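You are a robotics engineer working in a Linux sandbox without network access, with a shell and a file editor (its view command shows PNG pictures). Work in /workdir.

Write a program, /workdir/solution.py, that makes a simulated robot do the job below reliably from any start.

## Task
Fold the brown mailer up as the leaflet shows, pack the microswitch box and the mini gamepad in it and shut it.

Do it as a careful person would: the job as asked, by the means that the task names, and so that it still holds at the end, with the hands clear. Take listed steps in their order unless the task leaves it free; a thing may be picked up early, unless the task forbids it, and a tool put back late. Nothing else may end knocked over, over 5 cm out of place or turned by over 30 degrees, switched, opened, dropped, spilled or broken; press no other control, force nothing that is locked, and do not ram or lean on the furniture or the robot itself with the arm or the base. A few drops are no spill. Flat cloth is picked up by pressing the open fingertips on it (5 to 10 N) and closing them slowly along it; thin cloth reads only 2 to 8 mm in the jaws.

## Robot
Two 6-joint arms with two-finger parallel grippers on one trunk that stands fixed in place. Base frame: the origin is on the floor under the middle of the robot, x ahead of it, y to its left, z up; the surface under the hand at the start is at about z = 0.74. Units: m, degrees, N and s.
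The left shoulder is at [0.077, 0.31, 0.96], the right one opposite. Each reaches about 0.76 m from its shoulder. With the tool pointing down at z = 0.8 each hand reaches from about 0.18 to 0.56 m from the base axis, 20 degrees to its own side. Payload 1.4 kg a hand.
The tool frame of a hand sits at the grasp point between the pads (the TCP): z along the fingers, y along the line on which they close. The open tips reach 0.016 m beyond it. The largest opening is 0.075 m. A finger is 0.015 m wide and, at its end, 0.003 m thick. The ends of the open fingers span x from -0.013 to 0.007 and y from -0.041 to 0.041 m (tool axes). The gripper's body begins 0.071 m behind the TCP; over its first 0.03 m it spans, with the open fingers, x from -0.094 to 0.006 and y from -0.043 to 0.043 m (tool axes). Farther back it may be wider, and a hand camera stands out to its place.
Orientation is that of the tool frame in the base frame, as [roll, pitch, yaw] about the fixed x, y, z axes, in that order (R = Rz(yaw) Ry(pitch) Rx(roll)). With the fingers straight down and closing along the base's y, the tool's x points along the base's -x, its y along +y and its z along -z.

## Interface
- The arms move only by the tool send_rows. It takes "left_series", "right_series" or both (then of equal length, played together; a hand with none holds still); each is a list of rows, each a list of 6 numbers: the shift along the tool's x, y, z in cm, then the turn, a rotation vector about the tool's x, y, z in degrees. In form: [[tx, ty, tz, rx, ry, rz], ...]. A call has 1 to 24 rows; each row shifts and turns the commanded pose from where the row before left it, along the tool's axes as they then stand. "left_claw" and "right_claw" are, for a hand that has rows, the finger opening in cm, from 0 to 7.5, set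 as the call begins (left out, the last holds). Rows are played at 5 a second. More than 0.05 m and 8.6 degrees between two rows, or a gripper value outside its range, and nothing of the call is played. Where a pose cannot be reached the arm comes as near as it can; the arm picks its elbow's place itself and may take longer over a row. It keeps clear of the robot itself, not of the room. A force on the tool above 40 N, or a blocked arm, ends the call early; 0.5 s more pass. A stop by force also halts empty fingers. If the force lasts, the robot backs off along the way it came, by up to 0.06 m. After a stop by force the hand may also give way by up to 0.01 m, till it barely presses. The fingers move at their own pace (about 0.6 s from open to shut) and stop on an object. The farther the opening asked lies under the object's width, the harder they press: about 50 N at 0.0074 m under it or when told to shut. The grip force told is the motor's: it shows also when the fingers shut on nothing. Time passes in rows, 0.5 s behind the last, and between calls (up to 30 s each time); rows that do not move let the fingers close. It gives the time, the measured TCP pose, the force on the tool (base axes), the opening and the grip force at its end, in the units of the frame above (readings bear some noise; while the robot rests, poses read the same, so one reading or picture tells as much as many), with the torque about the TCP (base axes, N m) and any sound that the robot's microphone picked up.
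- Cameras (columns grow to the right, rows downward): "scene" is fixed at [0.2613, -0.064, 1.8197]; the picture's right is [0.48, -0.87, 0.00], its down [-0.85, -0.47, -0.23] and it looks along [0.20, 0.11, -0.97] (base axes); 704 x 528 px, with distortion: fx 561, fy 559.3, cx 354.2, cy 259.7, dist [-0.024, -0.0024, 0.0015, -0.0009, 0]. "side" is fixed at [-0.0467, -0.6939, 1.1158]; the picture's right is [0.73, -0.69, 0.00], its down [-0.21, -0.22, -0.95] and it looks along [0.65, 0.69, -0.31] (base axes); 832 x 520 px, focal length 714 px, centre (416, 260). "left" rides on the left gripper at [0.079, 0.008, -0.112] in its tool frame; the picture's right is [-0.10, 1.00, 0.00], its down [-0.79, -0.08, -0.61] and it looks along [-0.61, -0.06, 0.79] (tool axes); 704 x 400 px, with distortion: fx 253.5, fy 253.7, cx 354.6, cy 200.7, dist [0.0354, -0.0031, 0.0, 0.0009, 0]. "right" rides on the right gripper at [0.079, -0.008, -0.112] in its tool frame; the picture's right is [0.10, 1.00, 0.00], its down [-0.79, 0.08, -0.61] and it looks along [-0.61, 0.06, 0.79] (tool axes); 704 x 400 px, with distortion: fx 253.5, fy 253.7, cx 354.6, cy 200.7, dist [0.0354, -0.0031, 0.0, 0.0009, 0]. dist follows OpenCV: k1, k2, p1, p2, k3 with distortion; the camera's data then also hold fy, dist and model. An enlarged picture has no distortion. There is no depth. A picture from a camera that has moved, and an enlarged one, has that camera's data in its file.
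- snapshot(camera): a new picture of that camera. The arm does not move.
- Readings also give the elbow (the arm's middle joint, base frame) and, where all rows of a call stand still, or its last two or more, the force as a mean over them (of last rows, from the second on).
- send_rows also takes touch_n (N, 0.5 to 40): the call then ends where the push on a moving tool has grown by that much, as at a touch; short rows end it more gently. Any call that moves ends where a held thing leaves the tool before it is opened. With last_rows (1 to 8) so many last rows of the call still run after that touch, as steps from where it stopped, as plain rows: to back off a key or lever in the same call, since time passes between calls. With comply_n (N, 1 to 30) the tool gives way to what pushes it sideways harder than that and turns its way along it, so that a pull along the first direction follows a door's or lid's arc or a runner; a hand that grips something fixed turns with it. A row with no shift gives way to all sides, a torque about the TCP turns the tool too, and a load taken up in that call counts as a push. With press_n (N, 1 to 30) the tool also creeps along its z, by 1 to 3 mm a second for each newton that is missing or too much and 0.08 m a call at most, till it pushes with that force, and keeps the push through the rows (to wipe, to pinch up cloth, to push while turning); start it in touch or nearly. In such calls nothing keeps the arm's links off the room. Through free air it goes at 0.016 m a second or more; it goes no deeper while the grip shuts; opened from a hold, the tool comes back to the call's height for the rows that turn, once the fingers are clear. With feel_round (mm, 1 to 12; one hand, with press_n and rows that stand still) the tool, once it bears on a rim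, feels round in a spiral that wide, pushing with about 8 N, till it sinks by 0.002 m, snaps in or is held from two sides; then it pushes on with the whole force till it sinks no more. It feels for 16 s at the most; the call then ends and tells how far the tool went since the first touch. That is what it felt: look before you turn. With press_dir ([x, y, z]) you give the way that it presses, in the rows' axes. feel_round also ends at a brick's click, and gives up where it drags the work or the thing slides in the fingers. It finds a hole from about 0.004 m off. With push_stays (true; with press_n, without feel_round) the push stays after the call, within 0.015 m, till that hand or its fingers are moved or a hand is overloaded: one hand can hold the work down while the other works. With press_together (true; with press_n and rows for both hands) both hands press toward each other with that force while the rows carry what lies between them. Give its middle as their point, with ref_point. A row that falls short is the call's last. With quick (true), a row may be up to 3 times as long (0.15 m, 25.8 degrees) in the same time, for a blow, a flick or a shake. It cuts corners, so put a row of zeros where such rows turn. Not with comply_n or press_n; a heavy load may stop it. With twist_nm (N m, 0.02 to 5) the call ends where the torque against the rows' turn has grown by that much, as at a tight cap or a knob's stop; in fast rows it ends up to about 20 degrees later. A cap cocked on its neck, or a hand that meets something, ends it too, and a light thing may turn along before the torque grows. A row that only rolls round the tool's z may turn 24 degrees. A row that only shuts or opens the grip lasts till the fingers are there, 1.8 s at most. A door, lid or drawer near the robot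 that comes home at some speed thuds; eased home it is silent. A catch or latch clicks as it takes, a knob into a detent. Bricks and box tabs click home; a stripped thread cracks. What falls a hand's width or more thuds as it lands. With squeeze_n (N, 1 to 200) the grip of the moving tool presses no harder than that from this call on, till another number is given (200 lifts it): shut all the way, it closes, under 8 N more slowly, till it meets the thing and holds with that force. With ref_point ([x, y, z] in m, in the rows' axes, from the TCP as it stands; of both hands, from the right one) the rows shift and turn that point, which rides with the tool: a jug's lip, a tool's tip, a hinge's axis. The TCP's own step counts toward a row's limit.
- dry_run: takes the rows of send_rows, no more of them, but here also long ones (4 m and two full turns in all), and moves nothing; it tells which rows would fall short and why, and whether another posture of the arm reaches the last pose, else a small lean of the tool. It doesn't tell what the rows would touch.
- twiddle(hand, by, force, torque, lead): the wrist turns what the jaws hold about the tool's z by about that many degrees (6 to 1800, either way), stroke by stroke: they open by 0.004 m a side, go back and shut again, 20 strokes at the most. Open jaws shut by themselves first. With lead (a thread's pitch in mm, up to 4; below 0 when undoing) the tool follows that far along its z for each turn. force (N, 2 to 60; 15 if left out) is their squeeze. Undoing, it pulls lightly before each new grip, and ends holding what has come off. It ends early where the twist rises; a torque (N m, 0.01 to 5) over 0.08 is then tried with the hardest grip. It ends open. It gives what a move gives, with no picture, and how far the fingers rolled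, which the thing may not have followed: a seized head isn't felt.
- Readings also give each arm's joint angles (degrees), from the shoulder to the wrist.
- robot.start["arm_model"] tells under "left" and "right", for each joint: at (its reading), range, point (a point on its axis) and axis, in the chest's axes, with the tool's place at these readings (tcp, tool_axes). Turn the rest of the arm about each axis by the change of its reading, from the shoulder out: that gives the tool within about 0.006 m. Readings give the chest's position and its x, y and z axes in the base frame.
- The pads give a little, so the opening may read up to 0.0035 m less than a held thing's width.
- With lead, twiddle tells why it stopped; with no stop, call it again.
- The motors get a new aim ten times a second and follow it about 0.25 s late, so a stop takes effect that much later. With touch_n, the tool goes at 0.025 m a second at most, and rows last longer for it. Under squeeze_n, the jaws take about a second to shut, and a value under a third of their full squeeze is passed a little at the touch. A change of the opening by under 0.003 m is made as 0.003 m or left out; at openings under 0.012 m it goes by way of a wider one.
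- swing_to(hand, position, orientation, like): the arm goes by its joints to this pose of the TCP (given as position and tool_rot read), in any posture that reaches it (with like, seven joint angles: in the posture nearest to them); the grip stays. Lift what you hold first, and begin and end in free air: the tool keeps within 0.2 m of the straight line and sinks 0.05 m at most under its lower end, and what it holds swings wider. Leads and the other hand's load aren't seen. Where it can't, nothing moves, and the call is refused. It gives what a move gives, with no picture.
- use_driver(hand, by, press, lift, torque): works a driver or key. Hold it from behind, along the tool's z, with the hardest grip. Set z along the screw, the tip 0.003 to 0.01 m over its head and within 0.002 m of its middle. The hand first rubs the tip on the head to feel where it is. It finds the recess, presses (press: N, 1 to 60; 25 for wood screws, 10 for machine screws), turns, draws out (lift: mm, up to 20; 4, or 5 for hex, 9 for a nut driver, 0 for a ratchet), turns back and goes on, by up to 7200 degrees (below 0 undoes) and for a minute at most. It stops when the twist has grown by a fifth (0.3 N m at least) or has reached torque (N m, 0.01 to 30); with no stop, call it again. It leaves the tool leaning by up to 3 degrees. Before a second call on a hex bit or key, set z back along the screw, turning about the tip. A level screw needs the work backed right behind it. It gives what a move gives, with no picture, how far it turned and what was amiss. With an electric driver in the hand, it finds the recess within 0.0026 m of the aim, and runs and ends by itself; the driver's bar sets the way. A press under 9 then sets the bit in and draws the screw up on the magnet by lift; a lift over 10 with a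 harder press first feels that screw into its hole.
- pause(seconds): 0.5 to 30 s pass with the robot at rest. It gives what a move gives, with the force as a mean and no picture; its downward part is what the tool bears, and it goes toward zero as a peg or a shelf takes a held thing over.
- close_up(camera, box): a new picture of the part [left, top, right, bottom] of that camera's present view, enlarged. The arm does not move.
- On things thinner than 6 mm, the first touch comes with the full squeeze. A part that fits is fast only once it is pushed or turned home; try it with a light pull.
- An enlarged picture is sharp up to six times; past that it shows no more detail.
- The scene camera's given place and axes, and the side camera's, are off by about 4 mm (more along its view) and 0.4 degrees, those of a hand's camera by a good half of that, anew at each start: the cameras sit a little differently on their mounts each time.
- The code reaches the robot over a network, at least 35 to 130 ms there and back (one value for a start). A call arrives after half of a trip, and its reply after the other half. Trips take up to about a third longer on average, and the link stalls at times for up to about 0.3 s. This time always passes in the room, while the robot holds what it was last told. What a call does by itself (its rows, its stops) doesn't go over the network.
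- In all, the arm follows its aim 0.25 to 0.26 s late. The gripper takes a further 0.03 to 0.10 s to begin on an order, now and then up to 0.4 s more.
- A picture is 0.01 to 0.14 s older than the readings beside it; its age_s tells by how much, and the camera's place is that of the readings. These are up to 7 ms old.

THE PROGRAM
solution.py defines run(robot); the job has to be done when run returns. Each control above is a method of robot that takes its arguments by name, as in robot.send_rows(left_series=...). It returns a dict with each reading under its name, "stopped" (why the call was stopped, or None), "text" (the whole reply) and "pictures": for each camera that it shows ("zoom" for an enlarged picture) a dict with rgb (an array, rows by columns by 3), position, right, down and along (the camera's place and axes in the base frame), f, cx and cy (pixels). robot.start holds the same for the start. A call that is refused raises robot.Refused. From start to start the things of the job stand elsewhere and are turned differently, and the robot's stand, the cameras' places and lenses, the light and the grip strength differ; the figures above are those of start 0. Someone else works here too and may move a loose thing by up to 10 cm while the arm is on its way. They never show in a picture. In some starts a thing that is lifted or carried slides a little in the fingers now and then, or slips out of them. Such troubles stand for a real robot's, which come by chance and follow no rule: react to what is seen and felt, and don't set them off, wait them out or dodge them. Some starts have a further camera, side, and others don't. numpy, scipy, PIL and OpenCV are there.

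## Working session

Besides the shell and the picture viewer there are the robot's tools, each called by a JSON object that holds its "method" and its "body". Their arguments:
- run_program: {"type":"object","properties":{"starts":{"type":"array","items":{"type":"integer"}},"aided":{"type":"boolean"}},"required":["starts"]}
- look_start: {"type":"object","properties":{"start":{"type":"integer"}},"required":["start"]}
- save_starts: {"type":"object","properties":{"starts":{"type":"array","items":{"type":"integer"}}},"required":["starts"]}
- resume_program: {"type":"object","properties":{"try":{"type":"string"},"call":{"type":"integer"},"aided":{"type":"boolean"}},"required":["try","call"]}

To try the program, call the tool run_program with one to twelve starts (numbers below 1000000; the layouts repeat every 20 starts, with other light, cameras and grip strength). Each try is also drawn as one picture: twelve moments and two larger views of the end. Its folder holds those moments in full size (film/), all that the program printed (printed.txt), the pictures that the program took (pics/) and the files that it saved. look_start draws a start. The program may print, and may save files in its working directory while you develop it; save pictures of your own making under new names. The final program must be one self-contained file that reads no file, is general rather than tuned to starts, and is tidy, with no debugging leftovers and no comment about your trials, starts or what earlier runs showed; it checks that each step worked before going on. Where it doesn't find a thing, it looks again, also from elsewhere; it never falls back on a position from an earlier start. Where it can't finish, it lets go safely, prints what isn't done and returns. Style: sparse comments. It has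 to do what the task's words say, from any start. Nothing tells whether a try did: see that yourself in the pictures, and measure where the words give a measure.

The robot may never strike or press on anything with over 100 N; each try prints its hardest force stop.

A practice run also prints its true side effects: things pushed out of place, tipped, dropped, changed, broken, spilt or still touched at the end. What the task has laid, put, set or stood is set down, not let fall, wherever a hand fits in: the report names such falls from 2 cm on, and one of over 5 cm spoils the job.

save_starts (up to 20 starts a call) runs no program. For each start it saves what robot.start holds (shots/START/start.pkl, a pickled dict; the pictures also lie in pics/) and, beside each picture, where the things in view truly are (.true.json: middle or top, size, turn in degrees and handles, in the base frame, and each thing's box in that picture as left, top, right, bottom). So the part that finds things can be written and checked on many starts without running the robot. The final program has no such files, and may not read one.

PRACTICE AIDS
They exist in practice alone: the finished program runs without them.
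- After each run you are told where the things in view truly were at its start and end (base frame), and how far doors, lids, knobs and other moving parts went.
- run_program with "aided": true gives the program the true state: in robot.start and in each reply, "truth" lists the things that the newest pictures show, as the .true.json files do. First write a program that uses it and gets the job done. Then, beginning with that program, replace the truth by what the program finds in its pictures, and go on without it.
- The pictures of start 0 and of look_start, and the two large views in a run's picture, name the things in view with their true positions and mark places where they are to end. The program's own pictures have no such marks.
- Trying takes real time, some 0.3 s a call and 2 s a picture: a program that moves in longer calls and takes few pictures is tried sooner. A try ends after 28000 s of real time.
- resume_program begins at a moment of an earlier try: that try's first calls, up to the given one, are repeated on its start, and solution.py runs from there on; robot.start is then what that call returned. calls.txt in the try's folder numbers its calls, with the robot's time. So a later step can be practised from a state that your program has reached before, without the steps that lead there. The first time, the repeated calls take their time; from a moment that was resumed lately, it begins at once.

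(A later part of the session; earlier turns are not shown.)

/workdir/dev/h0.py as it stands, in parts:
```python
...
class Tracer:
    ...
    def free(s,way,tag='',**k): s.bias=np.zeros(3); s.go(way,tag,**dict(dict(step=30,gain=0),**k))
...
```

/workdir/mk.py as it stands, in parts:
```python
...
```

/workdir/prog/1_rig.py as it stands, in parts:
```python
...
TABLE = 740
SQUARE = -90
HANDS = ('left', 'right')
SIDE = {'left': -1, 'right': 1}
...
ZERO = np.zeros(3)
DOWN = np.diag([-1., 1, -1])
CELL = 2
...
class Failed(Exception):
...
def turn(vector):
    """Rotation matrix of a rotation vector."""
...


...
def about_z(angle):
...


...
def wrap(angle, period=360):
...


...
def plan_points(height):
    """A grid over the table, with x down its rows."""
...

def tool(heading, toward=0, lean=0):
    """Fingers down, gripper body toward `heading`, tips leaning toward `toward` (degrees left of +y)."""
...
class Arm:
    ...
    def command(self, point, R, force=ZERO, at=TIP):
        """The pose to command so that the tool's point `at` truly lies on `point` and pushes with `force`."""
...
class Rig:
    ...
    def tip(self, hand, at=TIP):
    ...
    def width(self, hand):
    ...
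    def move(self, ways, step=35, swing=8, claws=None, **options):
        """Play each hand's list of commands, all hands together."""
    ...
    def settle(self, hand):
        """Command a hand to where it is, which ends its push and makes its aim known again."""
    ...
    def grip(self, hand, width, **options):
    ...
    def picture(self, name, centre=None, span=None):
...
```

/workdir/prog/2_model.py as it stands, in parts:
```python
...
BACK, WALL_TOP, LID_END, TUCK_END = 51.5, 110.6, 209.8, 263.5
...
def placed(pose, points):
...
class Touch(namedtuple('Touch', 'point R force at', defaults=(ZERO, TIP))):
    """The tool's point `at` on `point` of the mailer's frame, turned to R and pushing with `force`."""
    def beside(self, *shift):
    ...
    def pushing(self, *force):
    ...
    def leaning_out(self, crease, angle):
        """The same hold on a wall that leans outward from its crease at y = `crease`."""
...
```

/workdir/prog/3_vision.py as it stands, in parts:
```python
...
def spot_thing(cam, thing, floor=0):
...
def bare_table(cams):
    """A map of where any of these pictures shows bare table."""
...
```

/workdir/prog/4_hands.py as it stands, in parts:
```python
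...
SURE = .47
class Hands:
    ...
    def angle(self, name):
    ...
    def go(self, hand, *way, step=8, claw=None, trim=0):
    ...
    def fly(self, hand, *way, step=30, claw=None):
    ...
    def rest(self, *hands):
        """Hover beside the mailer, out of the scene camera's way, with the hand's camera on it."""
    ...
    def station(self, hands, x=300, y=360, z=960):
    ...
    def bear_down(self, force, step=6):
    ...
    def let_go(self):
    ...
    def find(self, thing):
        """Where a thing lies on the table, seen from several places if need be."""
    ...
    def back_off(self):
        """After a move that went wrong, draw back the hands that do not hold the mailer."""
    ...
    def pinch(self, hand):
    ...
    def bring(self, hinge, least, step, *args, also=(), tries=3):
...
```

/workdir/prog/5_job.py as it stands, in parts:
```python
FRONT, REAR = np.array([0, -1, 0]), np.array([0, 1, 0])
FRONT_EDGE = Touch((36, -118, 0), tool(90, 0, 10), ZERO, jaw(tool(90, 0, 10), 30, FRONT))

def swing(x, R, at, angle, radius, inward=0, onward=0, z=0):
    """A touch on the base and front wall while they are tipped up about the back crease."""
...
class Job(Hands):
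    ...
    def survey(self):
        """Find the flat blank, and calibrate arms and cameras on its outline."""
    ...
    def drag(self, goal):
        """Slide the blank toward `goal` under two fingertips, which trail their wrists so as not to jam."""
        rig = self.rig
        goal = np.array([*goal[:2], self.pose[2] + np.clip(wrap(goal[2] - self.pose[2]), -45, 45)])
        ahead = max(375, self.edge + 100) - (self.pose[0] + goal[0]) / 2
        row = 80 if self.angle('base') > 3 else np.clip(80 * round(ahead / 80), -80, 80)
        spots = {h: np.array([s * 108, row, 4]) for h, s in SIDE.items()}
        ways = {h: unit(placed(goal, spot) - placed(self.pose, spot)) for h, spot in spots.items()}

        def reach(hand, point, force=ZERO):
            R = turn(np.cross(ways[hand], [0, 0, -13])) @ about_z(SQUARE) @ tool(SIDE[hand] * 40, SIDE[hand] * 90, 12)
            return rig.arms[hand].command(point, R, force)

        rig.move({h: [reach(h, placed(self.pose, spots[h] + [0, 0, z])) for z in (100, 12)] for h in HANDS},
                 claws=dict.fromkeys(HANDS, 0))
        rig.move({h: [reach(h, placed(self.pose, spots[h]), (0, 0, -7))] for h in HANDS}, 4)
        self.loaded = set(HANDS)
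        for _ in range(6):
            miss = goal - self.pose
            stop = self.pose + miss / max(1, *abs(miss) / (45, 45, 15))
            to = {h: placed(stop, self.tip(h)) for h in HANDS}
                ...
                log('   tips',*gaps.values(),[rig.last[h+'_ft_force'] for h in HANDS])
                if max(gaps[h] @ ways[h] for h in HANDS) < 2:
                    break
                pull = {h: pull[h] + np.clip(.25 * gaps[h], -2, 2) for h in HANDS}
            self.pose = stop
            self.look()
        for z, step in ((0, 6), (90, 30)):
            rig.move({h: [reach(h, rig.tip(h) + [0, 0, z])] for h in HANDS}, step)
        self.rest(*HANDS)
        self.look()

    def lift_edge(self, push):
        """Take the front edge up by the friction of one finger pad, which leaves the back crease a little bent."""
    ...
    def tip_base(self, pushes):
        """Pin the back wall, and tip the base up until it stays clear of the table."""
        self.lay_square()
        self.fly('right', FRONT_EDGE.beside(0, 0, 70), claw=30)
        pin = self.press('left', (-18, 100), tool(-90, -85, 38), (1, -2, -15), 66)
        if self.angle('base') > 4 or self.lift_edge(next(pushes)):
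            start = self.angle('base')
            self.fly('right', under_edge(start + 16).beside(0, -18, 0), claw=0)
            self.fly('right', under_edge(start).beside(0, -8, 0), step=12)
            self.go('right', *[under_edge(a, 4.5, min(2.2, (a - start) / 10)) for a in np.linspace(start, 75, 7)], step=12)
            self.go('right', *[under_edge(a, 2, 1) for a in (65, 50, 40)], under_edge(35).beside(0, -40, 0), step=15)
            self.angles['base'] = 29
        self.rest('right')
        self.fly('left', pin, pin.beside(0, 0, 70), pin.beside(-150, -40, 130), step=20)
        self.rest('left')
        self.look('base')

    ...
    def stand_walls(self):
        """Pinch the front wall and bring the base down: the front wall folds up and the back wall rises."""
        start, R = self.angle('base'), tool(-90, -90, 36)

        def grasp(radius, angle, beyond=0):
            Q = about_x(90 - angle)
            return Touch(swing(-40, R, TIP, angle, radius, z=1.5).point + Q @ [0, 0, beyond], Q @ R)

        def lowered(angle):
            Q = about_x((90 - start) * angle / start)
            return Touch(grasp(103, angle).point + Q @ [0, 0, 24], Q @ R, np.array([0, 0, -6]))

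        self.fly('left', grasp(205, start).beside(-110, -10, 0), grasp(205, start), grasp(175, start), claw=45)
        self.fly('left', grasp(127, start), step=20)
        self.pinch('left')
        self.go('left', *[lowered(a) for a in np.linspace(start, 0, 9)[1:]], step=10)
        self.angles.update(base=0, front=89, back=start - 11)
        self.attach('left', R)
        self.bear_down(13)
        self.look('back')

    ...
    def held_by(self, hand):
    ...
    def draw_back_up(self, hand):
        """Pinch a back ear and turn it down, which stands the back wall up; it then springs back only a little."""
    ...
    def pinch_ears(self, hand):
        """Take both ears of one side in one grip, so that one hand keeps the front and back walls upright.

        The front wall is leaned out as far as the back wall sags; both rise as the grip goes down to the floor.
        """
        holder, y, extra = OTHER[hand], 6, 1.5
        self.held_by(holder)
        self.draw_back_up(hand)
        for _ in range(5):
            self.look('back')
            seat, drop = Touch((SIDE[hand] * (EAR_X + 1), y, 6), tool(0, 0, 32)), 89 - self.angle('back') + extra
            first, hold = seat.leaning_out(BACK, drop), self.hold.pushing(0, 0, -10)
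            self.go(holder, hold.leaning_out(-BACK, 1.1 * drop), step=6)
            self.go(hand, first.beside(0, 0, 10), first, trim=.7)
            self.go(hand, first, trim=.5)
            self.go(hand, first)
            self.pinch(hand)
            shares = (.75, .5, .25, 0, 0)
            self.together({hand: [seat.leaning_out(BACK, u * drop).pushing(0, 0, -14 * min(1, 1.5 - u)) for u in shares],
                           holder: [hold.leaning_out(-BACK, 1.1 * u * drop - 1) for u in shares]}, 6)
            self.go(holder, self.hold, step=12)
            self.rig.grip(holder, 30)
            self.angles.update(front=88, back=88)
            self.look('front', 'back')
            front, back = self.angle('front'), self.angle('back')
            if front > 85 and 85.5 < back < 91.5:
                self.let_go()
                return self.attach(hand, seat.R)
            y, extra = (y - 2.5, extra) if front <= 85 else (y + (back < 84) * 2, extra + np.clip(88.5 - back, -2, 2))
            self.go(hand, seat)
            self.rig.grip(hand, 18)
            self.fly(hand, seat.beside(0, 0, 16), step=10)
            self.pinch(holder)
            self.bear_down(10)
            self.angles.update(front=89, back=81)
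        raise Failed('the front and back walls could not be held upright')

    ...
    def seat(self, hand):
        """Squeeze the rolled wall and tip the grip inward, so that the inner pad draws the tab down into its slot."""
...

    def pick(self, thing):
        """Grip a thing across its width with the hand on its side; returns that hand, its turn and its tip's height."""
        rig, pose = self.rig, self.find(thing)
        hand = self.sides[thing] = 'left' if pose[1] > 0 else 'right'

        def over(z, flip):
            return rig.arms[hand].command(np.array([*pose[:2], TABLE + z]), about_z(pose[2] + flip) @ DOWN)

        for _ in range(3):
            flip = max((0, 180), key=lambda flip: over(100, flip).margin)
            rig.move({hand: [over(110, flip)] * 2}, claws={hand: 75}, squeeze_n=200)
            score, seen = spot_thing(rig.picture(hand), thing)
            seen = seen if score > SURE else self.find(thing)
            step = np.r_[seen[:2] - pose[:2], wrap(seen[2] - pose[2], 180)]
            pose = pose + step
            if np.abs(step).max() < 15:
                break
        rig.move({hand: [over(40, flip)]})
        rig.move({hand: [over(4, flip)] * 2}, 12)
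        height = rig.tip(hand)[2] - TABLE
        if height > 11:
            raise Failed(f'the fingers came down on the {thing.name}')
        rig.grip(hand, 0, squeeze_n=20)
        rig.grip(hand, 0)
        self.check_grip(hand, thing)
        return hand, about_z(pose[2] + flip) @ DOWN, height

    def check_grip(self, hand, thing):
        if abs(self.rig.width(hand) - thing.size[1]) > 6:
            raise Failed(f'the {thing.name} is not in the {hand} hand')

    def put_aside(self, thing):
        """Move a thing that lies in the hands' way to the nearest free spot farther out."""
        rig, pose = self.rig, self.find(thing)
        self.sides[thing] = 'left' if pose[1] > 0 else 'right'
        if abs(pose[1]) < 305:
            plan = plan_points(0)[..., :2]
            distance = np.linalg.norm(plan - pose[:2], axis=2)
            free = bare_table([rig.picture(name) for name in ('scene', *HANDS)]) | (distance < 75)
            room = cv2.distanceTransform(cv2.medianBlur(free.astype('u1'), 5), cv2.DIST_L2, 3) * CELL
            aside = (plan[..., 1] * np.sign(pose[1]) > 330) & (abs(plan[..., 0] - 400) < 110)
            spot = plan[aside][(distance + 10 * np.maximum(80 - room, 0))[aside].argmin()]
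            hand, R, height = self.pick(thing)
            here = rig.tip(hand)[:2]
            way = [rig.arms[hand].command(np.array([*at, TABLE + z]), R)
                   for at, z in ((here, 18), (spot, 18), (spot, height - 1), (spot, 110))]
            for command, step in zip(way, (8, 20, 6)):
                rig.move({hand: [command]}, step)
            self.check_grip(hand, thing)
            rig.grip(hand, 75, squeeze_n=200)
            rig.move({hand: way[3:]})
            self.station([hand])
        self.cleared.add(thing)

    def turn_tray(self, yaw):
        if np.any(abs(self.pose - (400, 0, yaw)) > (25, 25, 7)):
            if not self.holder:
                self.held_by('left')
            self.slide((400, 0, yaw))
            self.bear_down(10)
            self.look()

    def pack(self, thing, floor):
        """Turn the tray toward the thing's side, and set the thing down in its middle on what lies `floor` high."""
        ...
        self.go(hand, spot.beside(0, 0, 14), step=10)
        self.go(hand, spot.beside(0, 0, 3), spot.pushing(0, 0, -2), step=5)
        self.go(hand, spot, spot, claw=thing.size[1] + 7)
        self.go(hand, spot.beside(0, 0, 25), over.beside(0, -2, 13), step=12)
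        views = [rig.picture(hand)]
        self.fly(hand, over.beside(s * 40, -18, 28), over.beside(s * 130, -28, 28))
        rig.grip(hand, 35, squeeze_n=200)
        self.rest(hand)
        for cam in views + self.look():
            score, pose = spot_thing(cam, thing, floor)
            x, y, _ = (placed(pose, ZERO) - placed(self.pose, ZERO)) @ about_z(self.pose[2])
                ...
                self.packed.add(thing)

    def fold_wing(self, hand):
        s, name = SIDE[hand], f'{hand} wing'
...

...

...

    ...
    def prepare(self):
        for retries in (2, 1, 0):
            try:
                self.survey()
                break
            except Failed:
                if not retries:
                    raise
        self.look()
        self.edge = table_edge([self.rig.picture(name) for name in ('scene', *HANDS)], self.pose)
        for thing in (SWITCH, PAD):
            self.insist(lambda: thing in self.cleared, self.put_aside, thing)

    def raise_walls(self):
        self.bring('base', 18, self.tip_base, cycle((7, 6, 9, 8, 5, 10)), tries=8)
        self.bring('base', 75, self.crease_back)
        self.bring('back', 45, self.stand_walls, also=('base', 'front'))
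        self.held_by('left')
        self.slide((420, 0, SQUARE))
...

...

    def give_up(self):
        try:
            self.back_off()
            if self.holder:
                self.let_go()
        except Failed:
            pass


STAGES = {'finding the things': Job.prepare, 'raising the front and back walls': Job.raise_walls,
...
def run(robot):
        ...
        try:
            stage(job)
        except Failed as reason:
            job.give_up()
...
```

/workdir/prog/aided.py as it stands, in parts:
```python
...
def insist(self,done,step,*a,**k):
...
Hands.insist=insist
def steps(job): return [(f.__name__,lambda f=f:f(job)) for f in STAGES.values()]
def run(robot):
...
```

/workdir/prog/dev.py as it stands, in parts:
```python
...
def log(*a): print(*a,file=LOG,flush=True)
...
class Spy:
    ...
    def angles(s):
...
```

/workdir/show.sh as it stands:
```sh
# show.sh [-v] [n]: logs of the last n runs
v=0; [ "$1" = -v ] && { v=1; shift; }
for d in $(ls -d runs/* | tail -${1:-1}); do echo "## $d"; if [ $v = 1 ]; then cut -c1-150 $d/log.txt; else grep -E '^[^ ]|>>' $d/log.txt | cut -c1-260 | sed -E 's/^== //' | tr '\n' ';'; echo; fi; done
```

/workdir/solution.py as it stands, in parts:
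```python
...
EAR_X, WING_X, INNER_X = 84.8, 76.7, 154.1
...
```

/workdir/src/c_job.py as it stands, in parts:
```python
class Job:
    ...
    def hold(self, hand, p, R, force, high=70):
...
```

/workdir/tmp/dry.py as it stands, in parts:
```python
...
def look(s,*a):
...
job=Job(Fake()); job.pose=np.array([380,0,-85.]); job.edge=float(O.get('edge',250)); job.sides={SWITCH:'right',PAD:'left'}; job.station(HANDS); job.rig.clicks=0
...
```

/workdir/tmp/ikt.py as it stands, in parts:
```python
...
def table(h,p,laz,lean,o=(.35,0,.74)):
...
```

```bash
cd /workdir && python3 - <<'E'
p='prog/5_job.py'; s=open(p).read()
def rep(a,b):
    global s
    assert s.count(a)==1,(s.count(a),a); s=s.replace(a,b)
rep("""        row = 80 if self.angle('base') > 3 else np.clip(80 * round(ahead / 80), -80, 80)
""","""        raised = ['base'] if self.angle('base') > 3 else []
        row = 80 if raised else np.clip(80 * round(ahead / 80), -80, 80)
""")
rep("""        self.rest(*HANDS)
        self.look()

    def lift_edge""","""        self.rest(*HANDS)
        self.look(*raised)

    def lift_edge""")
rep("""        start = self.angle('base')
        self.fly('right', swing(45, R, edge, start, 162)""","""        start = self.angle('base') - 2.5
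        self.fly('right', swing(45, R, edge, start, 162)""")
rep('''        """Pinch the front wall and bring the base down: the front wall folds up and the back wall rises."""''',
'''        """Pinch the front wall and bring the base down: the front wall folds up and the back wall rises.

        The blank is first drawn nearer, in case its far end has slid under something.
        """''')
rep("""            return Touch(grasp(103, angle).point + Q @ [0, 0, 24], Q @ R, np.array([0, 0, -6]))
""","""            return Touch(grasp(103, angle).point + Q @ [0, 0, 24] + FRONT * 30 * angle / start, Q @ R).pushing(0, 0, -6)
""")
rep("""        self.go('left', *[lowered(a) for a in np.linspace(start, 0, 9)[1:]], step=10)
""","""        self.go('left', grasp(127, start).beside(0, -30, 0), *[lowered(a) for a in np.linspace(start, 0, 9)[1:]], step=10)
""")
rep("""        self.held_by(holder)
        self.draw_back_up(hand)
        for _ in range(5):
            self.look('back')
""","""        self.held_by(holder)
        for least in (85.5, 85, 84.5, 84):
            self.draw_back_up(hand)
            self.look('back')
""")
rep("""                           holder: [hold.leaning_out(-BACK, 1.1 * u * drop - 1) for u in shares]}, 6)
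""","""                           holder: [hold.leaning_out(-BACK, 1.1 * u * drop - 1) for u in shares]}, 6)
            self.look('back')
            self.go(hand, seat.pushing(0, 6, -21))
""")
rep("if front > 85 and 85.5 < back < 91.5:","if min(front, back) > least and back < 92:")
rep("""            y, extra = (y - 2.5, extra) if front <= 85 else (y + (back < 84) * 2, extra + np.clip(88.5 - back, -2, 2))
            self.go(hand, seat)
            self.rig.grip(hand, 18)
            self.fly(hand, seat.beside(0, 0, 16), step=10)
            self.pinch(holder)
            self.bear_down(10)
            self.angles.update(front=89, back=81)
""","""            y, extra = (y - 2.5, extra) if front < 82 else (y + (back < 83) * 2, extra + np.clip(88.5 - back, -2, 1))
            self.pinch(holder)
            self.bear_down(10)
            self.go(hand, Touch(self.tip(hand), seat.R))
            self.rig.grip(hand, 18)
            self.fly(hand, seat.beside(0, 0, 16), seat.beside(0, 0, 60), step=10)
            self.angles.update(front=89, back=78)
""")
# pick
a=s.index("    def pick(self, thing):"); b=s.index("    def check_grip")
s=s[:a]+'''    def pick(self, thing):
        """Grip a thing across its width with the hand on its side; returns that hand, its turn and its tip's height."""
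        rig, pose = self.rig, self.find(thing)
        hand = self.sides[thing] = 'left' if pose[1] > 0 else 'right'

        def over(z, grasp):
            return rig.arms[hand].command(np.array([*pose[:2], TABLE + z]), about_z(pose[2]) @ grasp)

        for _ in range(3):
            grasp = max(GRASPS, key=lambda R: min(over(90, R).margin, 8 + over(90, R).margin / 20) - 150 * (1 + R[2, 2]))
            rig.move({hand: [over(110 if over(110, grasp).margin > 3 else 70, grasp)] * 2}, claws={hand: 75}, squeeze_n=200)
            score, seen = spot_thing(rig.picture(hand), thing)
            seen = seen if score > SURE else self.find(thing)
            step = np.r_[seen[:2] - pose[:2], wrap(seen[2] - pose[2], 180)]
            pose = pose + step
            if np.abs(step).max() < 15:
                break
        low = 4 + 30 * abs(grasp[2, 1]) + 6 * abs(grasp[2, 0])
        rig.move({hand: [over(40, grasp)]})
        rig.move({hand: [over(low, grasp)] * 2}, 12)
        height = rig.tip(hand)[2] - TABLE
        if height > low + 7:
            raise Failed(f'the fingers came down on the {thing.name}')
        rig.grip(hand, 0, squeeze_n=20)
        rig.grip(hand, 0)
        self.check_grip(hand, thing)
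        return hand, about_z(pose[2]) @ grasp, height

'''+s[b:]
rep("""FRONT_EDGE = Touch""","""GRASPS = [about_z(flip) @ turn([roll, pitch, 0]) @ DOWN for flip in (0, 180) for roll in (0, -7, 7) for pitch in (0, -20, 20)]
FRONT_EDGE = Touch""")
rep('''    def put_aside(self, thing):
        """Move a thing that lies in the hands' way to the nearest free spot farther out."""
        rig, pose = self.rig, self.find(thing)
        self.sides[thing] = 'left' if pose[1] > 0 else 'right'
        if abs(pose[1]) < 305:
''','''    def put_aside(self, thing, clearance):
        """Move a thing that lies in the hands' way, or hardly within reach, to the nearest handy spot that is free."""
        rig, pose = self.rig, self.find(thing)
        self.sides[thing] = 'left' if pose[1] > 0 else 'right'
        shoulder = rig.arms[self.sides[thing]].points[0, :2]
        if abs(pose[1]) < clearance or np.linalg.norm(pose[:2] - shoulder) > 495:
''')
rep("""            aside = (plan[..., 1] * np.sign(pose[1]) > 330) & (abs(plan[..., 0] - 400) < 110)
""","""            aside = (plan[..., 1] * np.sign(pose[1]) > 330) & (abs(np.linalg.norm(plan - shoulder, axis=2) - 350) < 110)
""")
rep("(spot, height - 1), (spot, 110))]","(spot, height - 1), (spot, 100))]")
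rep("self.insist(lambda: thing in self.cleared, self.put_aside, thing)","self.insist(lambda: thing in self.cleared, self.put_aside, thing, 305)")
rep("""        rig = self.rig
        self.turn_tray(SQUARE - SIDE[self.sides[thing]] * 28)
        if self.holder:
            self.let_go()
        hand, R, height = self.pick(thing)
""","""        rig = self.rig
        if self.holder:
            self.let_go()
        if self.in_tray(thing, floor, self.look()):
            return
        self.put_aside(thing, 0)
        self.turn_tray(SQUARE - SIDE[self.sides[thing]] * 28)
        if self.holder:
            self.let_go()
        hand, R, height = self.pick(thing)
""")
a=s.index("        for cam in views + self.look():"); b=s.index("    def fold_wing(")
s=s[:a]+'''        self.in_tray(thing, floor, views + self.look())

    def in_tray(self, thing, floor, cams):
        for cam in cams:
            score, pose = spot_thing(cam, thing, floor)
            x, y, _ = (placed(pose, ZERO) - placed(self.pose, ZERO)) @ about_z(self.pose[2])
            log('   packed?',cam.name,'%.2f %.0f %.0f'%(score,x,y))
            if score > .35 and abs(x) < 45 and abs(y) < 28:
                self.packed.add(thing)
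        return thing in self.packed

'''+s[b:]
open(p,'w').write(s)
E
sed -n '/def pack(self/,/def in_tray/p' prog/5_job.py
```

```text
    def pack(self, thing, floor):
        """Turn the tray toward the thing's side, and set the thing down in its middle on what lies `floor` high."""
        rig = self.rig
        if self.holder:
            self.let_go()
        if self.in_tray(thing, floor, self.look()):
            return
        self.put_aside(thing, 0)
        self.turn_tray(SQUARE - SIDE[self.sides[thing]] * 28)
        if self.holder:
            self.let_go()
        hand, R, height = self.pick(thing)
        s, here = SIDE[hand], rig.tip(hand)[:2]
        lifts = [rig.arms[hand].command(np.array([*here, TABLE + z]), R) for z in (20, 80, 100, 130, 160, 180)]
        rig.move({hand: lifts[:1]}, 10)
        self.look()
        self.check_grip(hand, thing)
        rig.move({hand: [lift for lift in lifts if lift.margin > 2][-1:]}, 20)
        spot = Touch((s * 4, 1, floor + height), tool(s * 90, 0, 4))
        over = Touch((s * 4, -1, 72), spot.R)
        self.fly(hand, over.beside(s * 220, -8, 108), over.beside(s * 120, -18, 103), over.beside(s * 30, -18, 38),
                 over.beside(0, -1, 8))
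        self.go(hand, over, step=12, trim=.7)
        self.go(hand, spot.beside(0, 0, 14), step=10)
        self.go(hand, spot.beside(0, 0, 3), spot.pushing(0, 0, -2), step=5)
        self.go(hand, spot, spot, claw=thing.size[1] + 7)
        self.go(hand, spot.beside(0, 0, 25), over.beside(0, -2, 13), step=12)
        views = [rig.picture(hand)]
        self.fly(hand, over.beside(s * 40, -18, 28), over.beside(s * 130, -28, 28))
        rig.grip(hand, 35, squeeze_n=200)
        self.rest(hand)
        self.in_tray(thing, floor, views + self.look())

    def in_tray(self, thing, floor, cams):
```

```bash
cd /workdir && python3 - <<'E'
p='prog/5_job.py'; s=open(p).read()
def rep(a,b):
    global s
    assert s.count(a)==1,(s.count(a),a); s=s.replace(a,b)
rep("""        rig, pose = self.rig, self.find(thing)
        hand = self.sides[thing] = 'left' if pose[1] > 0 else 'right'

        def over""","""        rig, pose, hand = self.rig, self.find(thing), self.sides[thing]

        def over""")
rep('''"""Grip a thing across its width with the hand on its side; returns that hand, its turn and its tip's height."""''',
    '''"""Grip a thing across its width, as upright as the arm's reach allows; returns the hand's turn and its tip's place."""''')
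rep("""        height = rig.tip(hand)[2] - TABLE
        if height > low + 7:""","""        if rig.tip(hand)[2] > TABLE + low + 7:""")
rep("""        self.check_grip(hand, thing)
        return hand, about_z(pose[2]) @ grasp, height
""","""        self.check_grip(thing)
        return about_z(pose[2]) @ grasp, rig.tip(hand)
""")
a=s.index("    def check_grip"); b=s.index("    def turn_tray(")
s=s[:a]+'''    def holds(self, thing):
        return abs(self.rig.width(self.sides[thing]) - thing.size[1]) < 6

    def check_grip(self, thing):
        if not self.holds(thing):
            raise Failed(f'the {thing.name} is not in the hand')

    def set_down(self, thing, R, spot):
        """Carry a thing at its present height to above `spot`, where the fingertips are to leave it on the table."""
        rig, hand = self.rig, self.sides[thing]
        here = rig.tip(hand)
        for point, step in ((here + [0, 0, 14], 8), ([*spot[:2], np.clip(here[2] + 14, TABLE, TABLE + 120)], 20),
                            (spot + [0, 0, 12], 20), (spot - [0, 0, 1], 6)):
            rig.move({hand: [rig.arms[hand].command(np.array(point), R)]}, step)
            self.check_grip(thing)
        rig.grip(hand, 75, squeeze_n=200)
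        rig.move({hand: [rig.arms[hand].command(spot + [0, 0, 70], R)]})
        self.station([hand])

    def put_aside(self, thing, clearance):
        """Move a thing that lies in the hands' way, or hardly within reach, to the nearest handy spot that is free."""
        rig, pose = self.rig, self.find(thing)
        hand = self.sides.setdefault(thing, 'left' if pose[1] > 0 else 'right')
        shoulder = rig.arms[hand].points[0, :2]
        if abs(pose[1]) < clearance or np.linalg.norm(pose[:2] - shoulder) > 495:
            plan = plan_points(0)[..., :2]
            distance = np.linalg.norm(plan - pose[:2], axis=2)
            free = bare_table([rig.picture(name) for name in ('scene', *HANDS)]) | (distance < 75)
            room = cv2.distanceTransform(cv2.medianBlur(free.astype('u1'), 5), cv2.DIST_L2, 3) * CELL
            handy = (-SIDE[hand] * plan[..., 1] > 330) & (abs(np.linalg.norm(plan - shoulder, axis=2) - 350) < 110)
            spot = plan[handy][(distance + 10 * np.maximum(80 - room, 0))[handy].argmin()]
            R, place = self.pick(thing)
            self.set_down(thing, R, np.array([*spot, place[2]]))
        self.cleared.add(thing)

'''+s[b:]
a=s.index("    def pack(self"); b=s.index("    def in_tray(")
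s=s[:a]+'''    def pack(self, thing, floor):
        """Turn the tray toward the thing's side, and set the thing down in its middle on what lies `floor` high."""
        rig, hand = self.rig, self.sides[thing]
        s = SIDE[hand]
        self.turn_tray(SQUARE - s * 28)
        if self.holder:
            self.let_go()
        if self.in_tray(thing, floor, self.look()):
            return
        self.put_aside(thing, 0)
        R, place = self.pick(thing)
        spot = Touch((s * 4, 1, floor + place[2] - TABLE), tool(s * 90, 0, 4))
        over = Touch((s * 4, -1, 72), spot.R)
        lifts = [rig.arms[hand].command(place + [0, 0, z], R) for z in (16, 60, 90, 120, 150, 175)]
        try:
            rig.move({hand: lifts[:1]}, 10)
            self.look()
            self.check_grip(thing)
            rig.move({hand: [lift for lift in lifts if lift.margin > 2][-1:]}, 20)
            self.fly(hand, over.beside(s * 220, -8, 108), over.beside(s * 120, -18, 103))
            self.check_grip(thing)
            self.fly(hand, over.beside(s * 30, -18, 38), over.beside(0, -1, 8))
            self.check_grip(thing)
            self.go(hand, over, step=12, trim=.7)
            self.go(hand, spot.beside(0, 0, 14), step=10)
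        except Failed:
            if self.holds(thing):
                rig.settle(hand)
                self.fly(hand, Touch((*self.tip(hand)[:2], 110), spot.R), over.beside(s * 220, -8, 108), step=20)
                self.set_down(thing, R, place)
            raise
        self.go(hand, spot.beside(0, 0, 3), spot.pushing(0, 0, -2), step=5)
        self.go(hand, spot, spot, claw=thing.size[1] + 7)
        self.go(hand, spot.beside(0, 0, 25), over.beside(0, -2, 13), step=12)
        views = [rig.picture(hand)]
        self.fly(hand, over.beside(s * 40, -18, 28), over.beside(s * 130, -28, 28))
        rig.grip(hand, 35, squeeze_n=200)
        self.rest(hand)
        self.in_tray(thing, floor, views + self.look())

'''+s[b:]
open(p,'w').write(s)
E
sed -n 60,120p tmp/dry.py
```

```text
                        if free and (k!='finger' or u in(.25,.5,.75)):
                            for n,t in K.items():
                                d=(t.query(v[:,:3],distance_upper_bound=60)[0]-v[:,3]).min()-1.5
                                if d<(8 if k!='finger' else 3): warn(f'{h[0]} p{i} {k}-{abbr(n)}',d)
                best=min(((np.linalg.norm(a[:,None,:3]-b[None,:,:3],axis=2)-a[:,None,3]-b[None,:,3]).min(),k,l) for k,a in C['left'].items() for l,b in C['right'].items() for a,b in [(a[::5] if len(a)>200 else a,b[::5] if len(b)>200 else b)])
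                if best[0]<15: warn('arms %s-%s'%best[1:],best[0])
Rig.move=move; Rig.can=lambda s,h,*c:c[0].position[0]>222; Rig.settle=lambda s,h:0; Rig.pose=lambda s,h:TRUE.get(h,s.aim[h][:2]); Rig.width=lambda s,h:W[h]
def look(s,*a):
    if s.holder: s.attach(s.holder,s.hold.R)
    if sys._getframe(1).f_code.co_name in('pinch_ears','fold_flap') and a!=('front','back') and not s.angle('right outer'): s.angles.update(back=81)
    return [Fake]
Hands.look=look; Hands.pinch=lambda s,h:W.update({h:3}); Hands.together=_together; Hands.insist=_insist; Job.check_grip=lambda *a:0
Hands.find=lambda s,t:np.array((420,-340,20.) if t is SWITCH else (420,340,100.)); Rig.picture=lambda *a:Fake; Fake.name=0
spot_thing=lambda c,t,floor=0:(1,np.array([*job.pose]) if floor else job.find(t))
_seat=Job.seat
job=Job(Fake()); job.pose=np.array([380,0,-85.]); job.edge=float(O.get('edge',250)); job.sides={SWITCH:'right',PAD:'left'}; job.station(HANDS); job.rig.clicks=0
_go=Hands.go
def go(s,*a,**k):
    if sys._getframe(1).f_code.co_name=='seat': s.rig.clicks+=1
    return _go(s,*a,**k)
Hands.go=go
for name,f in steps(job)[1:]:
    ON[0]=ON[0] or name==O.get('from','raise_walls'); f()
    for (a,b),v in OUT.items(): print(a,b,'%.0f'%v)
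    OUT.clear()
    if name==O.get('to'): break
```

```bash
cd /workdir && python3 - <<'E'
p='tmp/dry.py'; s=open(p).read()
s=s.replace("Job.check_grip=lambda *a:0","Job.holds=lambda *a:1; Job.in_tray=lambda s,t,f,c:len(c)>1 and not s.packed.add(t)")
open(p,'w').write(s)
p='prog/5_job.py'; s=open(p).read()
def rep(a,b):
    global s
    assert s.count(a)==1,(s.count(a),a); s=s.replace(a,b)
rep('''"""Carry a thing at its present height to above `spot`, where the fingertips are to leave it on the table."""''','''"""Leave a held thing on the table, with the fingertips at `spot`."""''')
rep("""    def give_up(self):""","""    def carry_out(self, stage):
        \"\"\"Do a stage; after a mishap, go once more through what is left of it.\"\"\"
        try:
            stage(self)
        except Failed:
            if self.pose is not None:
                self.back_off()
                self.look()
            stage(self)

    def give_up(self):""")
rep("""            stage(job)
        except Failed as reason:""","""            job.carry_out(stage)
        except Failed as reason:""")
rep("""        for retries in (2, 1, 0):
            try:
                self.survey()
                break
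            except Failed:
                if not retries:
                    raise
        self.look()
""","""        if self.pose is None:
            self.survey()
        self.look()
""")
rep("""        try:
            self.back_off()
            if self.holder:
                self.let_go()
        except Failed:
            pass
""","""        with suppress(Failed):
            if self.pose is not None:
                self.back_off()
            if self.holder:
                self.let_go()
""")
open(p,'w').write(s)
p='prog/aided.py'; s=open(p).read()
s=s.replace("lambda f=f:f(job)","lambda f=f:job.carry_out(f)")
open(p,'w').write(s)
E
python3 mk.py aided && timeout 550 python3 tmp/dry.py to=pack_both 2>&1 | tail -32 | cut -c1-150
```

```text
carry_out:1660/tip_base:1081/lift_edge:1065 CMD arms fore-j5 24
carry_out:1660/tip_base:1081/lift_edge:1065 CMD arms j4-body 21
carry_out:1660/tip_base:1081/lift_edge:1071 CMD arms fore-j5 25
carry_out:1660/tip_base:1089 l p0 finger-back 0
carry_out:1660/crease_back:1113 l p0 finger-tuck -0
carry_out:1660/fold_back_ear:1197/fold_flap:1177 r cam table 6
carry_out:1660/fold_back_ear:1197/fold_flap:1181 r p0 finger-back 2
carry_out:1660/fold_back_ear:1197/fold_flap:1181 r cam table 8
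carry_out:1660/fold_front_ear:1206/fold_flap:1181 r p0 j5-tuck 3
carry_out:1660/fold_back_ear:1197/fold_flap:1170/held_by:1166/hold_front:1154 arms body-finger 12
carry_out:1660/fold_back_ear:1197/fold_flap:1170/held_by:1166/hold_front:1158 arms finger-finger 8
carry_out:1660/fold_back_ear:1197/fold_flap:1170/held_by:1166/hold_front:1160/let_go:890 arms finger-finger 8
carry_out:1660/fold_back_ear:1197/fold_flap:1170/held_by:1166/hold_front:1160/let_go:891/grip:309 arms finger-finger 10
carry_out:1660/fold_back_ear:1197/fold_flap:1170/held_by:1166/hold_front:1160/let_go:892 arms finger-finger 9
carry_out:1660/fold_back_ear:1197/fold_flap:1177 l cam table 6
carry_out:1660/fold_back_ear:1197/fold_flap:1181 l p0 finger-back -1
carry_out:1660/fold_back_ear:1197/fold_flap:1181 l cam table 8
carry_out:1660/fold_front_ear:1206/fold_flap:1181 l p0 j5-tuck 3
carry_out:1660/roll_side:1625/roll:1295 arms j5-j5 13
carry_out:1660/roll_side:1626/seat:1308 arms j5-j5 3
carry_out:1660/roll_side:1626/seat:1308 CMD arms j5-j5 21
carry_out:1660/roll_side:1626/seat:1315 r p1 finger-RI -0
carry_out:1660/roll_side:1626/seat:1315 l p1 finger-LI -1
```

```bash
cd /workdir && python3 - <<'E'
p='prog/5_job.py'; s=open(p).read()
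def rep(a,b):
    global s
    assert s.count(a)==1,(s.count(a),a); s=s.replace(a,b)
rep("""        self.bring('base', 18, self.tip_base, cycle((7, 6, 9, 8, 5, 10)), tries=8)
        self.bring('base', 75, self.crease_back)
        self.bring('back', 45, self.stand_walls, also=('base', 'front'))
""","""        if self.angle('front') < 40:
            self.bring('base', 18, self.tip_base, cycle((7, 6, 9, 8, 5, 10)), tries=6)
            self.bring('base', 75, self.crease_back)
            self.bring('front', 40, self.stand_walls, also=('base', 'back'))
        if self.angle('back') < 45:
            raise Failed('the back wall did not rise')
""")
open(p,'w').write(s)
E
python3 mk.py aided 89 231 until=roll_side; ls -d runs/089_*; grep -n "glob.glob(f'runs" mk.py
```

```text
runs/089_start40
runs/089_start42
runs/089_start50
runs/089_start51
runs/089_start52
runs/089_start53
runs/089_start56
runs/089_start59
5:    d=glob.glob(f'runs/{int(A[1]):03d}_*')[0]; st=base64.b64encode(open(f'{d}/ck_{A[2]}.pkl','rb').read()).decode(); print(os.path.basename(d),'call',A[2])Traceback (most recent call last):
  File "/workdir/mk.py", line 5, in <module>
    d=glob.glob(f'runs/{int(A[1]):03d}_*')[0]; st=base64.b64encode(open(f'{d}/ck_{A[2]}.pkl','rb').read()).decode(); print(os.path.basename(d),'call',A[2])
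                                                                   ~~~~^^^^^^^^^^^^^^^^^^^^^^^^^^^
FileNotFoundError: [Errno 2] No such file or directory: 'runs/089_start40/ck_231.pkl'
```

```bash
cd /workdir && sed -i "s|d=glob.glob(f'runs/{int(A\[1\]):03d}_\*')\[0\]|d=glob.glob('runs/%03d_start%s'%(int(A[1].split(':')[0]),(A[1]+':*').split(':')[1]))[0]|" mk.py && python3 mk.py aided 89:51 231 until=roll_side
```

```text
089_start51 call 231
```

{"method": "resume_program", "body": {"try": "089_start51", "call": 231, "aided": true}}

```text
start 51: the program ran to its end; ended at 426 s after 57 calls; force stops 0; side effects: mailer is still touched; mailer left front ear is still touched; mailer left back ear is still touched; mailer left side is still touched; picture: runs/091_start51/film.png
truly, at the start (base frame, m): brown mailer middle [0.324, 0.062, 0.741], turned -123.0 degrees; microswitch box middle [0.38, -0.229, 0.748], turned -105.0 degrees; brown mailer inside top [0.327, 0.06, 0.743], turned -123.0 degrees; mini gamepad middle [0.423, 0.423, 0.748], turned 11.0 degrees; brown mailer right back ear middle [0.333, -0.071, 0.741], turned to 0.0 degrees (shut 90.0, open 0.0); brown mailer right lid wing middle [0.406, -0.107, 0.741], turned to 0.0 degrees (shut 90.0, open 0.0); brown mailer right outer wall middle [0.26, -0.037, 0.741], turned to -0.0 degrees (shut 90.0, open 0.0); brown mailer right wall top middle [0.242, -0.065, 0.741], turned to -0.0 degrees (shut 90.0, open 0.0); brown mailer right inner wall middle [0.225, -0.091, 0.741], turned to -0.0 degrees (shut 90.0, open 0.0); brown mailer back wall middle [0.392, 0.019, 0.741], turned to -0.0 degrees (shut 90.0, open 0.0); brown mailer lid middle [0.459, -0.024, 0.741],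 turned to -0.0 degrees (shut 90.0, open 0.0); brown mailer right front ear middle [0.199, 0.015, 0.741], turned to -0.0 degrees (shut 90.0, open 0.0); brown mailer left front ear middle [0.315, 0.196, 0.741], turned to -0.0 degrees (shut 90.0, open 0.0); brown mailer tuck flap middle [0.522, -0.065, 0.741], turned to -0.0 degrees (shut 90.0, open 0.0); brown mailer front wall middle [0.256, 0.106, 0.741], turned to 0.0 degrees (shut 90.0, open 0.0); brown mailer left wall top middle [0.405, 0.189, 0.741], turned to -0.0 degrees (shut 90.0, open 0.0)
truly, at the end (base frame, m): brown mailer middle [0.416, 0.021, 0.741], turned -88.0 degrees; microswitch box middle [0.383, -0.317, 0.748], turned -105.0 degrees; brown mailer inside top [0.42, 0.021, 0.743], turned -88.0 degrees; mini gamepad middle [0.423, 0.423, 0.748], turned 11.0 degrees; brown mailer left front ear middle [0.382, 0.105, 0.771], turned to 90.5 degrees (shut 90.0, open 0.0); brown mailer left back ear middle [0.444, 0.107, 0.771], turned to 90.5 degrees (shut 90.0, open 0.0); brown mailer left outer wall middle [0.412, 0.139, 0.742], turned to 0.6 degrees (shut 90.0, open 0.0); brown mailer left wall top middle [0.411, 0.172, 0.742], turned to 0.1 degrees (shut 90.0, open 0.0); brown mailer front wall middle [0.363, 0.019, 0.771], turned to 85.8 degrees (shut 90.0, open 0.0); brown mailer left inner wall middle [0.409, 0.204, 0.743], turned to -0.0 degrees (shut 90.0, open 0.0); brown mailer back wall middle [0.47, 0.023, 0.771], turned to 85.5 degrees (shut 90.0, open 0.0); brown mailer left lid wing middle [0.472, 0.122, 0.85], turned to 0.2 degrees (shut 90.0, open 0.0); brown mailer lid middle [0.476, 0.024, 0.85], turned to 0.1 degrees (shut 90.0, open 0.0); brown mailer right inner wall middle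 [0.42, -0.06, 0.773], turned to 98.9 degrees (shut 90.0, open 0.0); brown mailer right front ear middle [0.389, -0.065, 0.771], turned to 89.4 degrees (shut 90.0, open 0.0); brown mailer right back ear middle [0.451, -0.063, 0.771], turned to 89.4 degrees (shut 90.0, open 0.0)
truly, parts that move: brown mailer right back ear turns from 90 (shut) to 0 (open) degrees: 0 at the start, -4.6 to 172 on the way, 89.4 at the end; brown mailer right lid wing turns from 90 (shut) to 0 (open) degrees: 0 at the start, 0 to 0.1 on the way, 0.1 at the end; brown mailer right outer wall turns from 90 (shut) to 0 (open) degrees: -0 at the start, -0 to 90.5 on the way, 89.6 at the end; brown mailer right wall top turns from 90 (shut) to 0 (open) degrees: -0 at the start, -0 to 96.7 on the way, 80.3 at the end; brown mailer right inner wall turns from 90 (shut) to 0 (open) degrees: -0 at the start, -0 to 108 on the way, 98.9 at the end; brown mailer back wall turns from 90 (shut) to 0 (open) degrees: -0 at the start, -0 to 138.2 on the way, 85.5 at the end; brown mailer lid turns from 90 (shut) to 0 (open) degrees: -0 at the start, -0 to 11.8 on the way, 0.1 at the end; brown mailer right front ear turns from 90 (shut) to 0 (open) degrees: -0 at the start, -0 to 169.8 on the way, 89.4 at the end
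```

```bash
cd /workdir; sh show.sh -v | cut -c1-150 | head -50
```

```text
## runs/091_start51
  draw_back_up l(-86 34 87)e(-2 -1 -4)F(2 4 -1)w26 back=62 front=89 LBE=89 LFE=88 RBE=88 RFE=87 |419 13 -88
  draw_back_up l(-86 47 44)e(-2 -1 -3)F(2 4 -1)w26 
  draw_back_up l(-86 21 31)e(-1 -4 -7)F(-2 -1 -5)w2 back=93 front=92
  see 240 pinch_ears (424 -1 -90) back=80 q0.25 e(-1 -4 0) back/80
  pinch_ears r(40 -57 33)e(0 0 -1)F(-1 -2 -15)w2 back=80 front=79
  pinch_ears l(-86 8 14)e(0 -2 -2)F(-2 -5 1)w18 
  pinch_ears l(-86 8 14)e(0 -2 -1)F(1 2 -2)w18 
  pinch_ears l(-86 8 14)e(1 -2 0)F(1 -1 -1)w18 
  pinch_ears l(-86 6 6)e(0 -10 -7)F(-3 -2 -17)w2 r(40 -50 34)e(1 1 1)F(-3 5 -12)w3 back=86 front=86 LFE=90
  see 249 pinch_ears (424 -1 -90) back=86 q0.25 e(-1 -4 0) back/86
  pinch_ears l(-86 6 6)e(0 -4 -6)F(-1 3 -24)w2 
  pinch_ears r(42 -53 33)e(0 0 0)F(0 -3 -1)w3 
  see 255 pinch_ears (424 -1 -90) back=86 front=87 q0.25 e(-2 -4 0) back/86 front/86
  let_go r(42 -52 33)e(0 0 1)F(-1 0 -2)w30 
  let_go r(152 -72 118)e(1 2 3)F(3 -5 2)w30 
== 259 pinch_ears t379 
  roll r(235 -30 15)e(-1 4 0)F(1 1 -2)w0 
  roll l(-86 11 54)e(0 0 6)F(-3 -3 1)w2 
  roll r(197 -30 15)e(-4 4 4)F(-4 -7 4)w0 
  roll r(206 -6 43)e(-2 2 -1)F(-1 0 1)w0 RI=2 RO=4 RT=2
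  roll l(-86 11 12)e(0 0 0)F(0 1 -18)w2 RI=6 RO=11 RT=7 |416 20 -88
  roll r(144 -21 95)e(1 5 0)F(-1 -2 2)w0 RI=8 RO=53
  see 268 roll (420 7 -90) back=85 RO=53 q0.29 e(-2 -3 0) back/85 RO/53
  roll r(127 -39 117)e(1 0 0)F(-4 0 2)w0 RI=4 RO=70 RT=5
  roll r(61 -17 94)e(-4 3 6)F(-7 4 -2)w45 RBE=90 RFE=90 RI=12 RO=90 RT=30
  roll r(44 -17 67)e(-8 3 9)F(-2 1 -3)w45 RT=89
  roll r(47 -17 45)e(-14 3 7)F(0 1 -5)w45 RI=45 RT=97
  roll r(68 -12 22)e(1 3 1)F(0 0 -4)w45 RO=88
  roll r(75 -12 22)e(-2 2 2)F(2 -1 0)w28 RBE=92 RI=62 RO=90 RT=95
  seat r(75 -7 30)e(-2 6 5)F(1 0 1)w28 RBE=89
  seat r(85 -7 30)e(-1 5 5)F(2 0 -2)w9 RI=108 RT=72
  seat r(86 -12 25)e(4 -1 -1)F(3 -2 -14)w9 
  seat r(83 -11 26)e(2 2 1)F(-5 4 -15)w9 RI=106 RT=74
   >> heard: click
  seat r(81 -13 25)e(-1 0 1)F(-12 4 -16)w11 RI=101 RT=80
  seat r(82 -13 24)e(1 0 0)F(-13 6 -18)w12 RI=99
  seat r(85 -7 30)e(-2 6 6)F(0 3 0)w9 
  seat r(85 -7 30)e(0 4 5)F(2 -1 1)w30 
  seat r(180 -19 108)e(-2 1 3)F(0 3 1)w30 
  see 288 seat (421 7 -90) back=85 RO=90 q0.31 e(-1 -4 0) back/86 RO/90
== 288 roll_side t426 
end back=86 front=86 LBE=90 LFE=90 LO=1 RBE=89 RFE=89 RI=99 RO=90 RT=80 |416 21 -88
```

```bash
cd /workdir && python3 - <<'E'
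p='prog/5_job.py'; s=open(p).read()
def rep(a,b):
    global s
    assert s.count(a)==1,(s.count(a),a); s=s.replace(a,b)
a=s.index("        for least in (85.5, 85, 84.5, 84):"); b=s.index("            self.go(hand, first, trim=.5)")
s=s[:a]+'''        for least in (84.8, 84.4, 84, 84):
            self.draw_back_up(hand)
            self.look('back')
            seat, drop = Touch((SIDE[hand] * (EAR_X + 1), y, 7), tool(0, 0, 32)), 89 - self.angle('back') + extra
            hold = self.hold.pushing(0, 0, -10)
            self.go(holder, hold.leaning_out(-BACK, 1.1 * drop), step=6)
            self.go(hand, seat.beside(0, 0, 24), seat.beside(0, 0, 12), trim=.7)
            self.go(hand, seat.beside(0, 0, -2).pushing(0, 0, -5), step=5)
            seat = seat.beside(0, 0, np.clip(self.tip(hand)[2] - 8, -4, 5))
            first = seat.leaning_out(BACK, drop)
            self.go(hand, first, trim=.7)
'''+s[b:]
rep("""            self.look('back')
            self.go(hand, seat.pushing(0, 6, -21))
""","")
open(p,'w').write(s)
E
python3 mk.py aided 89:51 231 until=pinch_ears; sed -i 's/for least in (84.8, 84.4/for least in (99, 84.4/' solution.py
```

```text
089_start51 call 231
```

{"method": "resume_program", "body": {"try": "089_start51", "call": 231, "aided": true}}

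```text
start 51: the program ran to its end; ended at 426 s after 53 calls; force stops 0; side effects: mailer is still touched; mailer left front ear is still touched; mailer left back ear is still touched; mailer left side is still touched; picture: runs/092_start51/film.png
truly, at the start (base frame, m): brown mailer middle [0.324, 0.062, 0.741], turned -123.0 degrees; microswitch box middle [0.38, -0.229, 0.748], turned -105.0 degrees; brown mailer inside top [0.327, 0.06, 0.743], turned -123.0 degrees; mini gamepad middle [0.423, 0.423, 0.748], turned 11.0 degrees; brown mailer right back ear middle [0.333, -0.071, 0.741], turned to 0.0 degrees (shut 90.0, open 0.0); brown mailer right lid wing middle [0.406, -0.107, 0.741], turned to 0.0 degrees (shut 90.0, open 0.0); brown mailer right outer wall middle [0.26, -0.037, 0.741], turned to -0.0 degrees (shut 90.0, open 0.0); brown mailer right wall top middle [0.242, -0.065, 0.741], turned to -0.0 degrees (shut 90.0, open 0.0); brown mailer right inner wall middle [0.225, -0.091, 0.741], turned to -0.0 degrees (shut 90.0, open 0.0); brown mailer back wall middle [0.392, 0.019, 0.741], turned to -0.0 degrees (shut 90.0, open 0.0); brown mailer lid middle [0.459, -0.024, 0.741], turned to -0.0 degrees (shut 90.0, open 0.0); brown mailer right front ear middle [0.199, 0.015, 0.741], turned to -0.0 degrees (shut 90.0, open 0.0); brown mailer left front ear middle [0.315, 0.196, 0.741], turned to -0.0 degrees (shut 90.0, open 0.0); brown mailer tuck flap middle [0.522, -0.065, 0.741], turned to -0.0 degrees (shut 90.0, open 0.0); brown mailer front wall middle [0.256, 0.106, 0.741], turned to 0.0 degrees (shut 90.0, open 0.0); brown mailer left wall top middle [0.405, 0.189, 0.741], turned to -0.0 degrees (shut 90.0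, open 0.0)
truly, at the end (base frame, m): brown mailer middle [0.42, 0.014, 0.742], turned -87.0 degrees; microswitch box middle [0.383, -0.317, 0.748], turned -105.0 degrees; brown mailer inside top [0.424, 0.014, 0.743], turned -87.0 degrees; mini gamepad middle [0.423, 0.423, 0.748], turned 11.0 degrees; brown mailer left front ear middle [0.386, 0.099, 0.77], turned to 85.2 degrees (shut 90.0, open 0.0); brown mailer left outer wall middle [0.415, 0.131, 0.741], turned to 0.1 degrees (shut 90.0, open 0.0); brown mailer left back ear middle [0.447, 0.102, 0.771], turned to 85.4 degrees (shut 90.0, open 0.0); brown mailer left wall top middle [0.413, 0.164, 0.742], turned to 0.1 degrees (shut 90.0, open 0.0); brown mailer left inner wall middle [0.412, 0.196, 0.742], turned to -0.0 degrees (shut 90.0, open 0.0); brown mailer front wall middle [0.367, 0.011, 0.771], turned to 87.5 degrees (shut 90.0, open 0.0); brown mailer back wall middle [0.473, 0.016, 0.771], turned to 87.1 degrees (shut 90.0, open 0.0); brown mailer left lid wing middle [0.472, 0.115, 0.85], turned to 0.2 degrees (shut 90.0, open 0.0); brown mailer lid middle [0.477, 0.016, 0.85], turned to 0.1 degrees (shut 90.0, open 0.0); brown mailer right inner wall middle [0.428, -0.169, 0.743], turned to -0.0 degrees (shut 90.0, open 0.0); brown mailer right wall top middle [0.426, -0.137, 0.743], turned to 0.1 degrees (shut 90.0, open 0.0); brown mailer right front ear middle [0.393, -0.074, 0.771], turned to 87.1 degrees (shut 90.0, open 0.0)
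truly, parts that move: brown mailer right back ear turns from 90 (shut) to 0 (open) degrees: 0 at the start, 0 to 88.3 on the way, 88.2 at the end; brown mailer right lid wing turns from 90 (shut) to 0 (open) degrees: 0 at the start, 0 to 0.1 on the way, 0.1 at the end; brown mailer right outer wall turns from 90 (shut) to 0 (open) degrees: -0 at the start, -0 to 0.9 on the way, 0.7 at the end; brown mailer right wall top turns from 90 (shut) to 0 (open) degrees: -0 at the start, -0 to 0.2 on the way, 0.1 at the end; brown mailer right inner wall turns from 90 (shut) to 0 (open) degrees: -0 at the start, -0 to -0 on the way, -0 at the end; brown mailer back wall turns from 90 (shut) to 0 (open) degrees: -0 at the start, -0 to 92.8 on the way, 87.1 at the end; brown mailer lid turns from 90 (shut) to 0 (open) degrees: -0 at the start, -0 to 0.1 on the way, 0.1 at the end; brown mailer right front ear turns from 90 (shut) to 0 (open) degrees: -0 at the start, -0 to 87.2 on the way, 87.1 at the end
```

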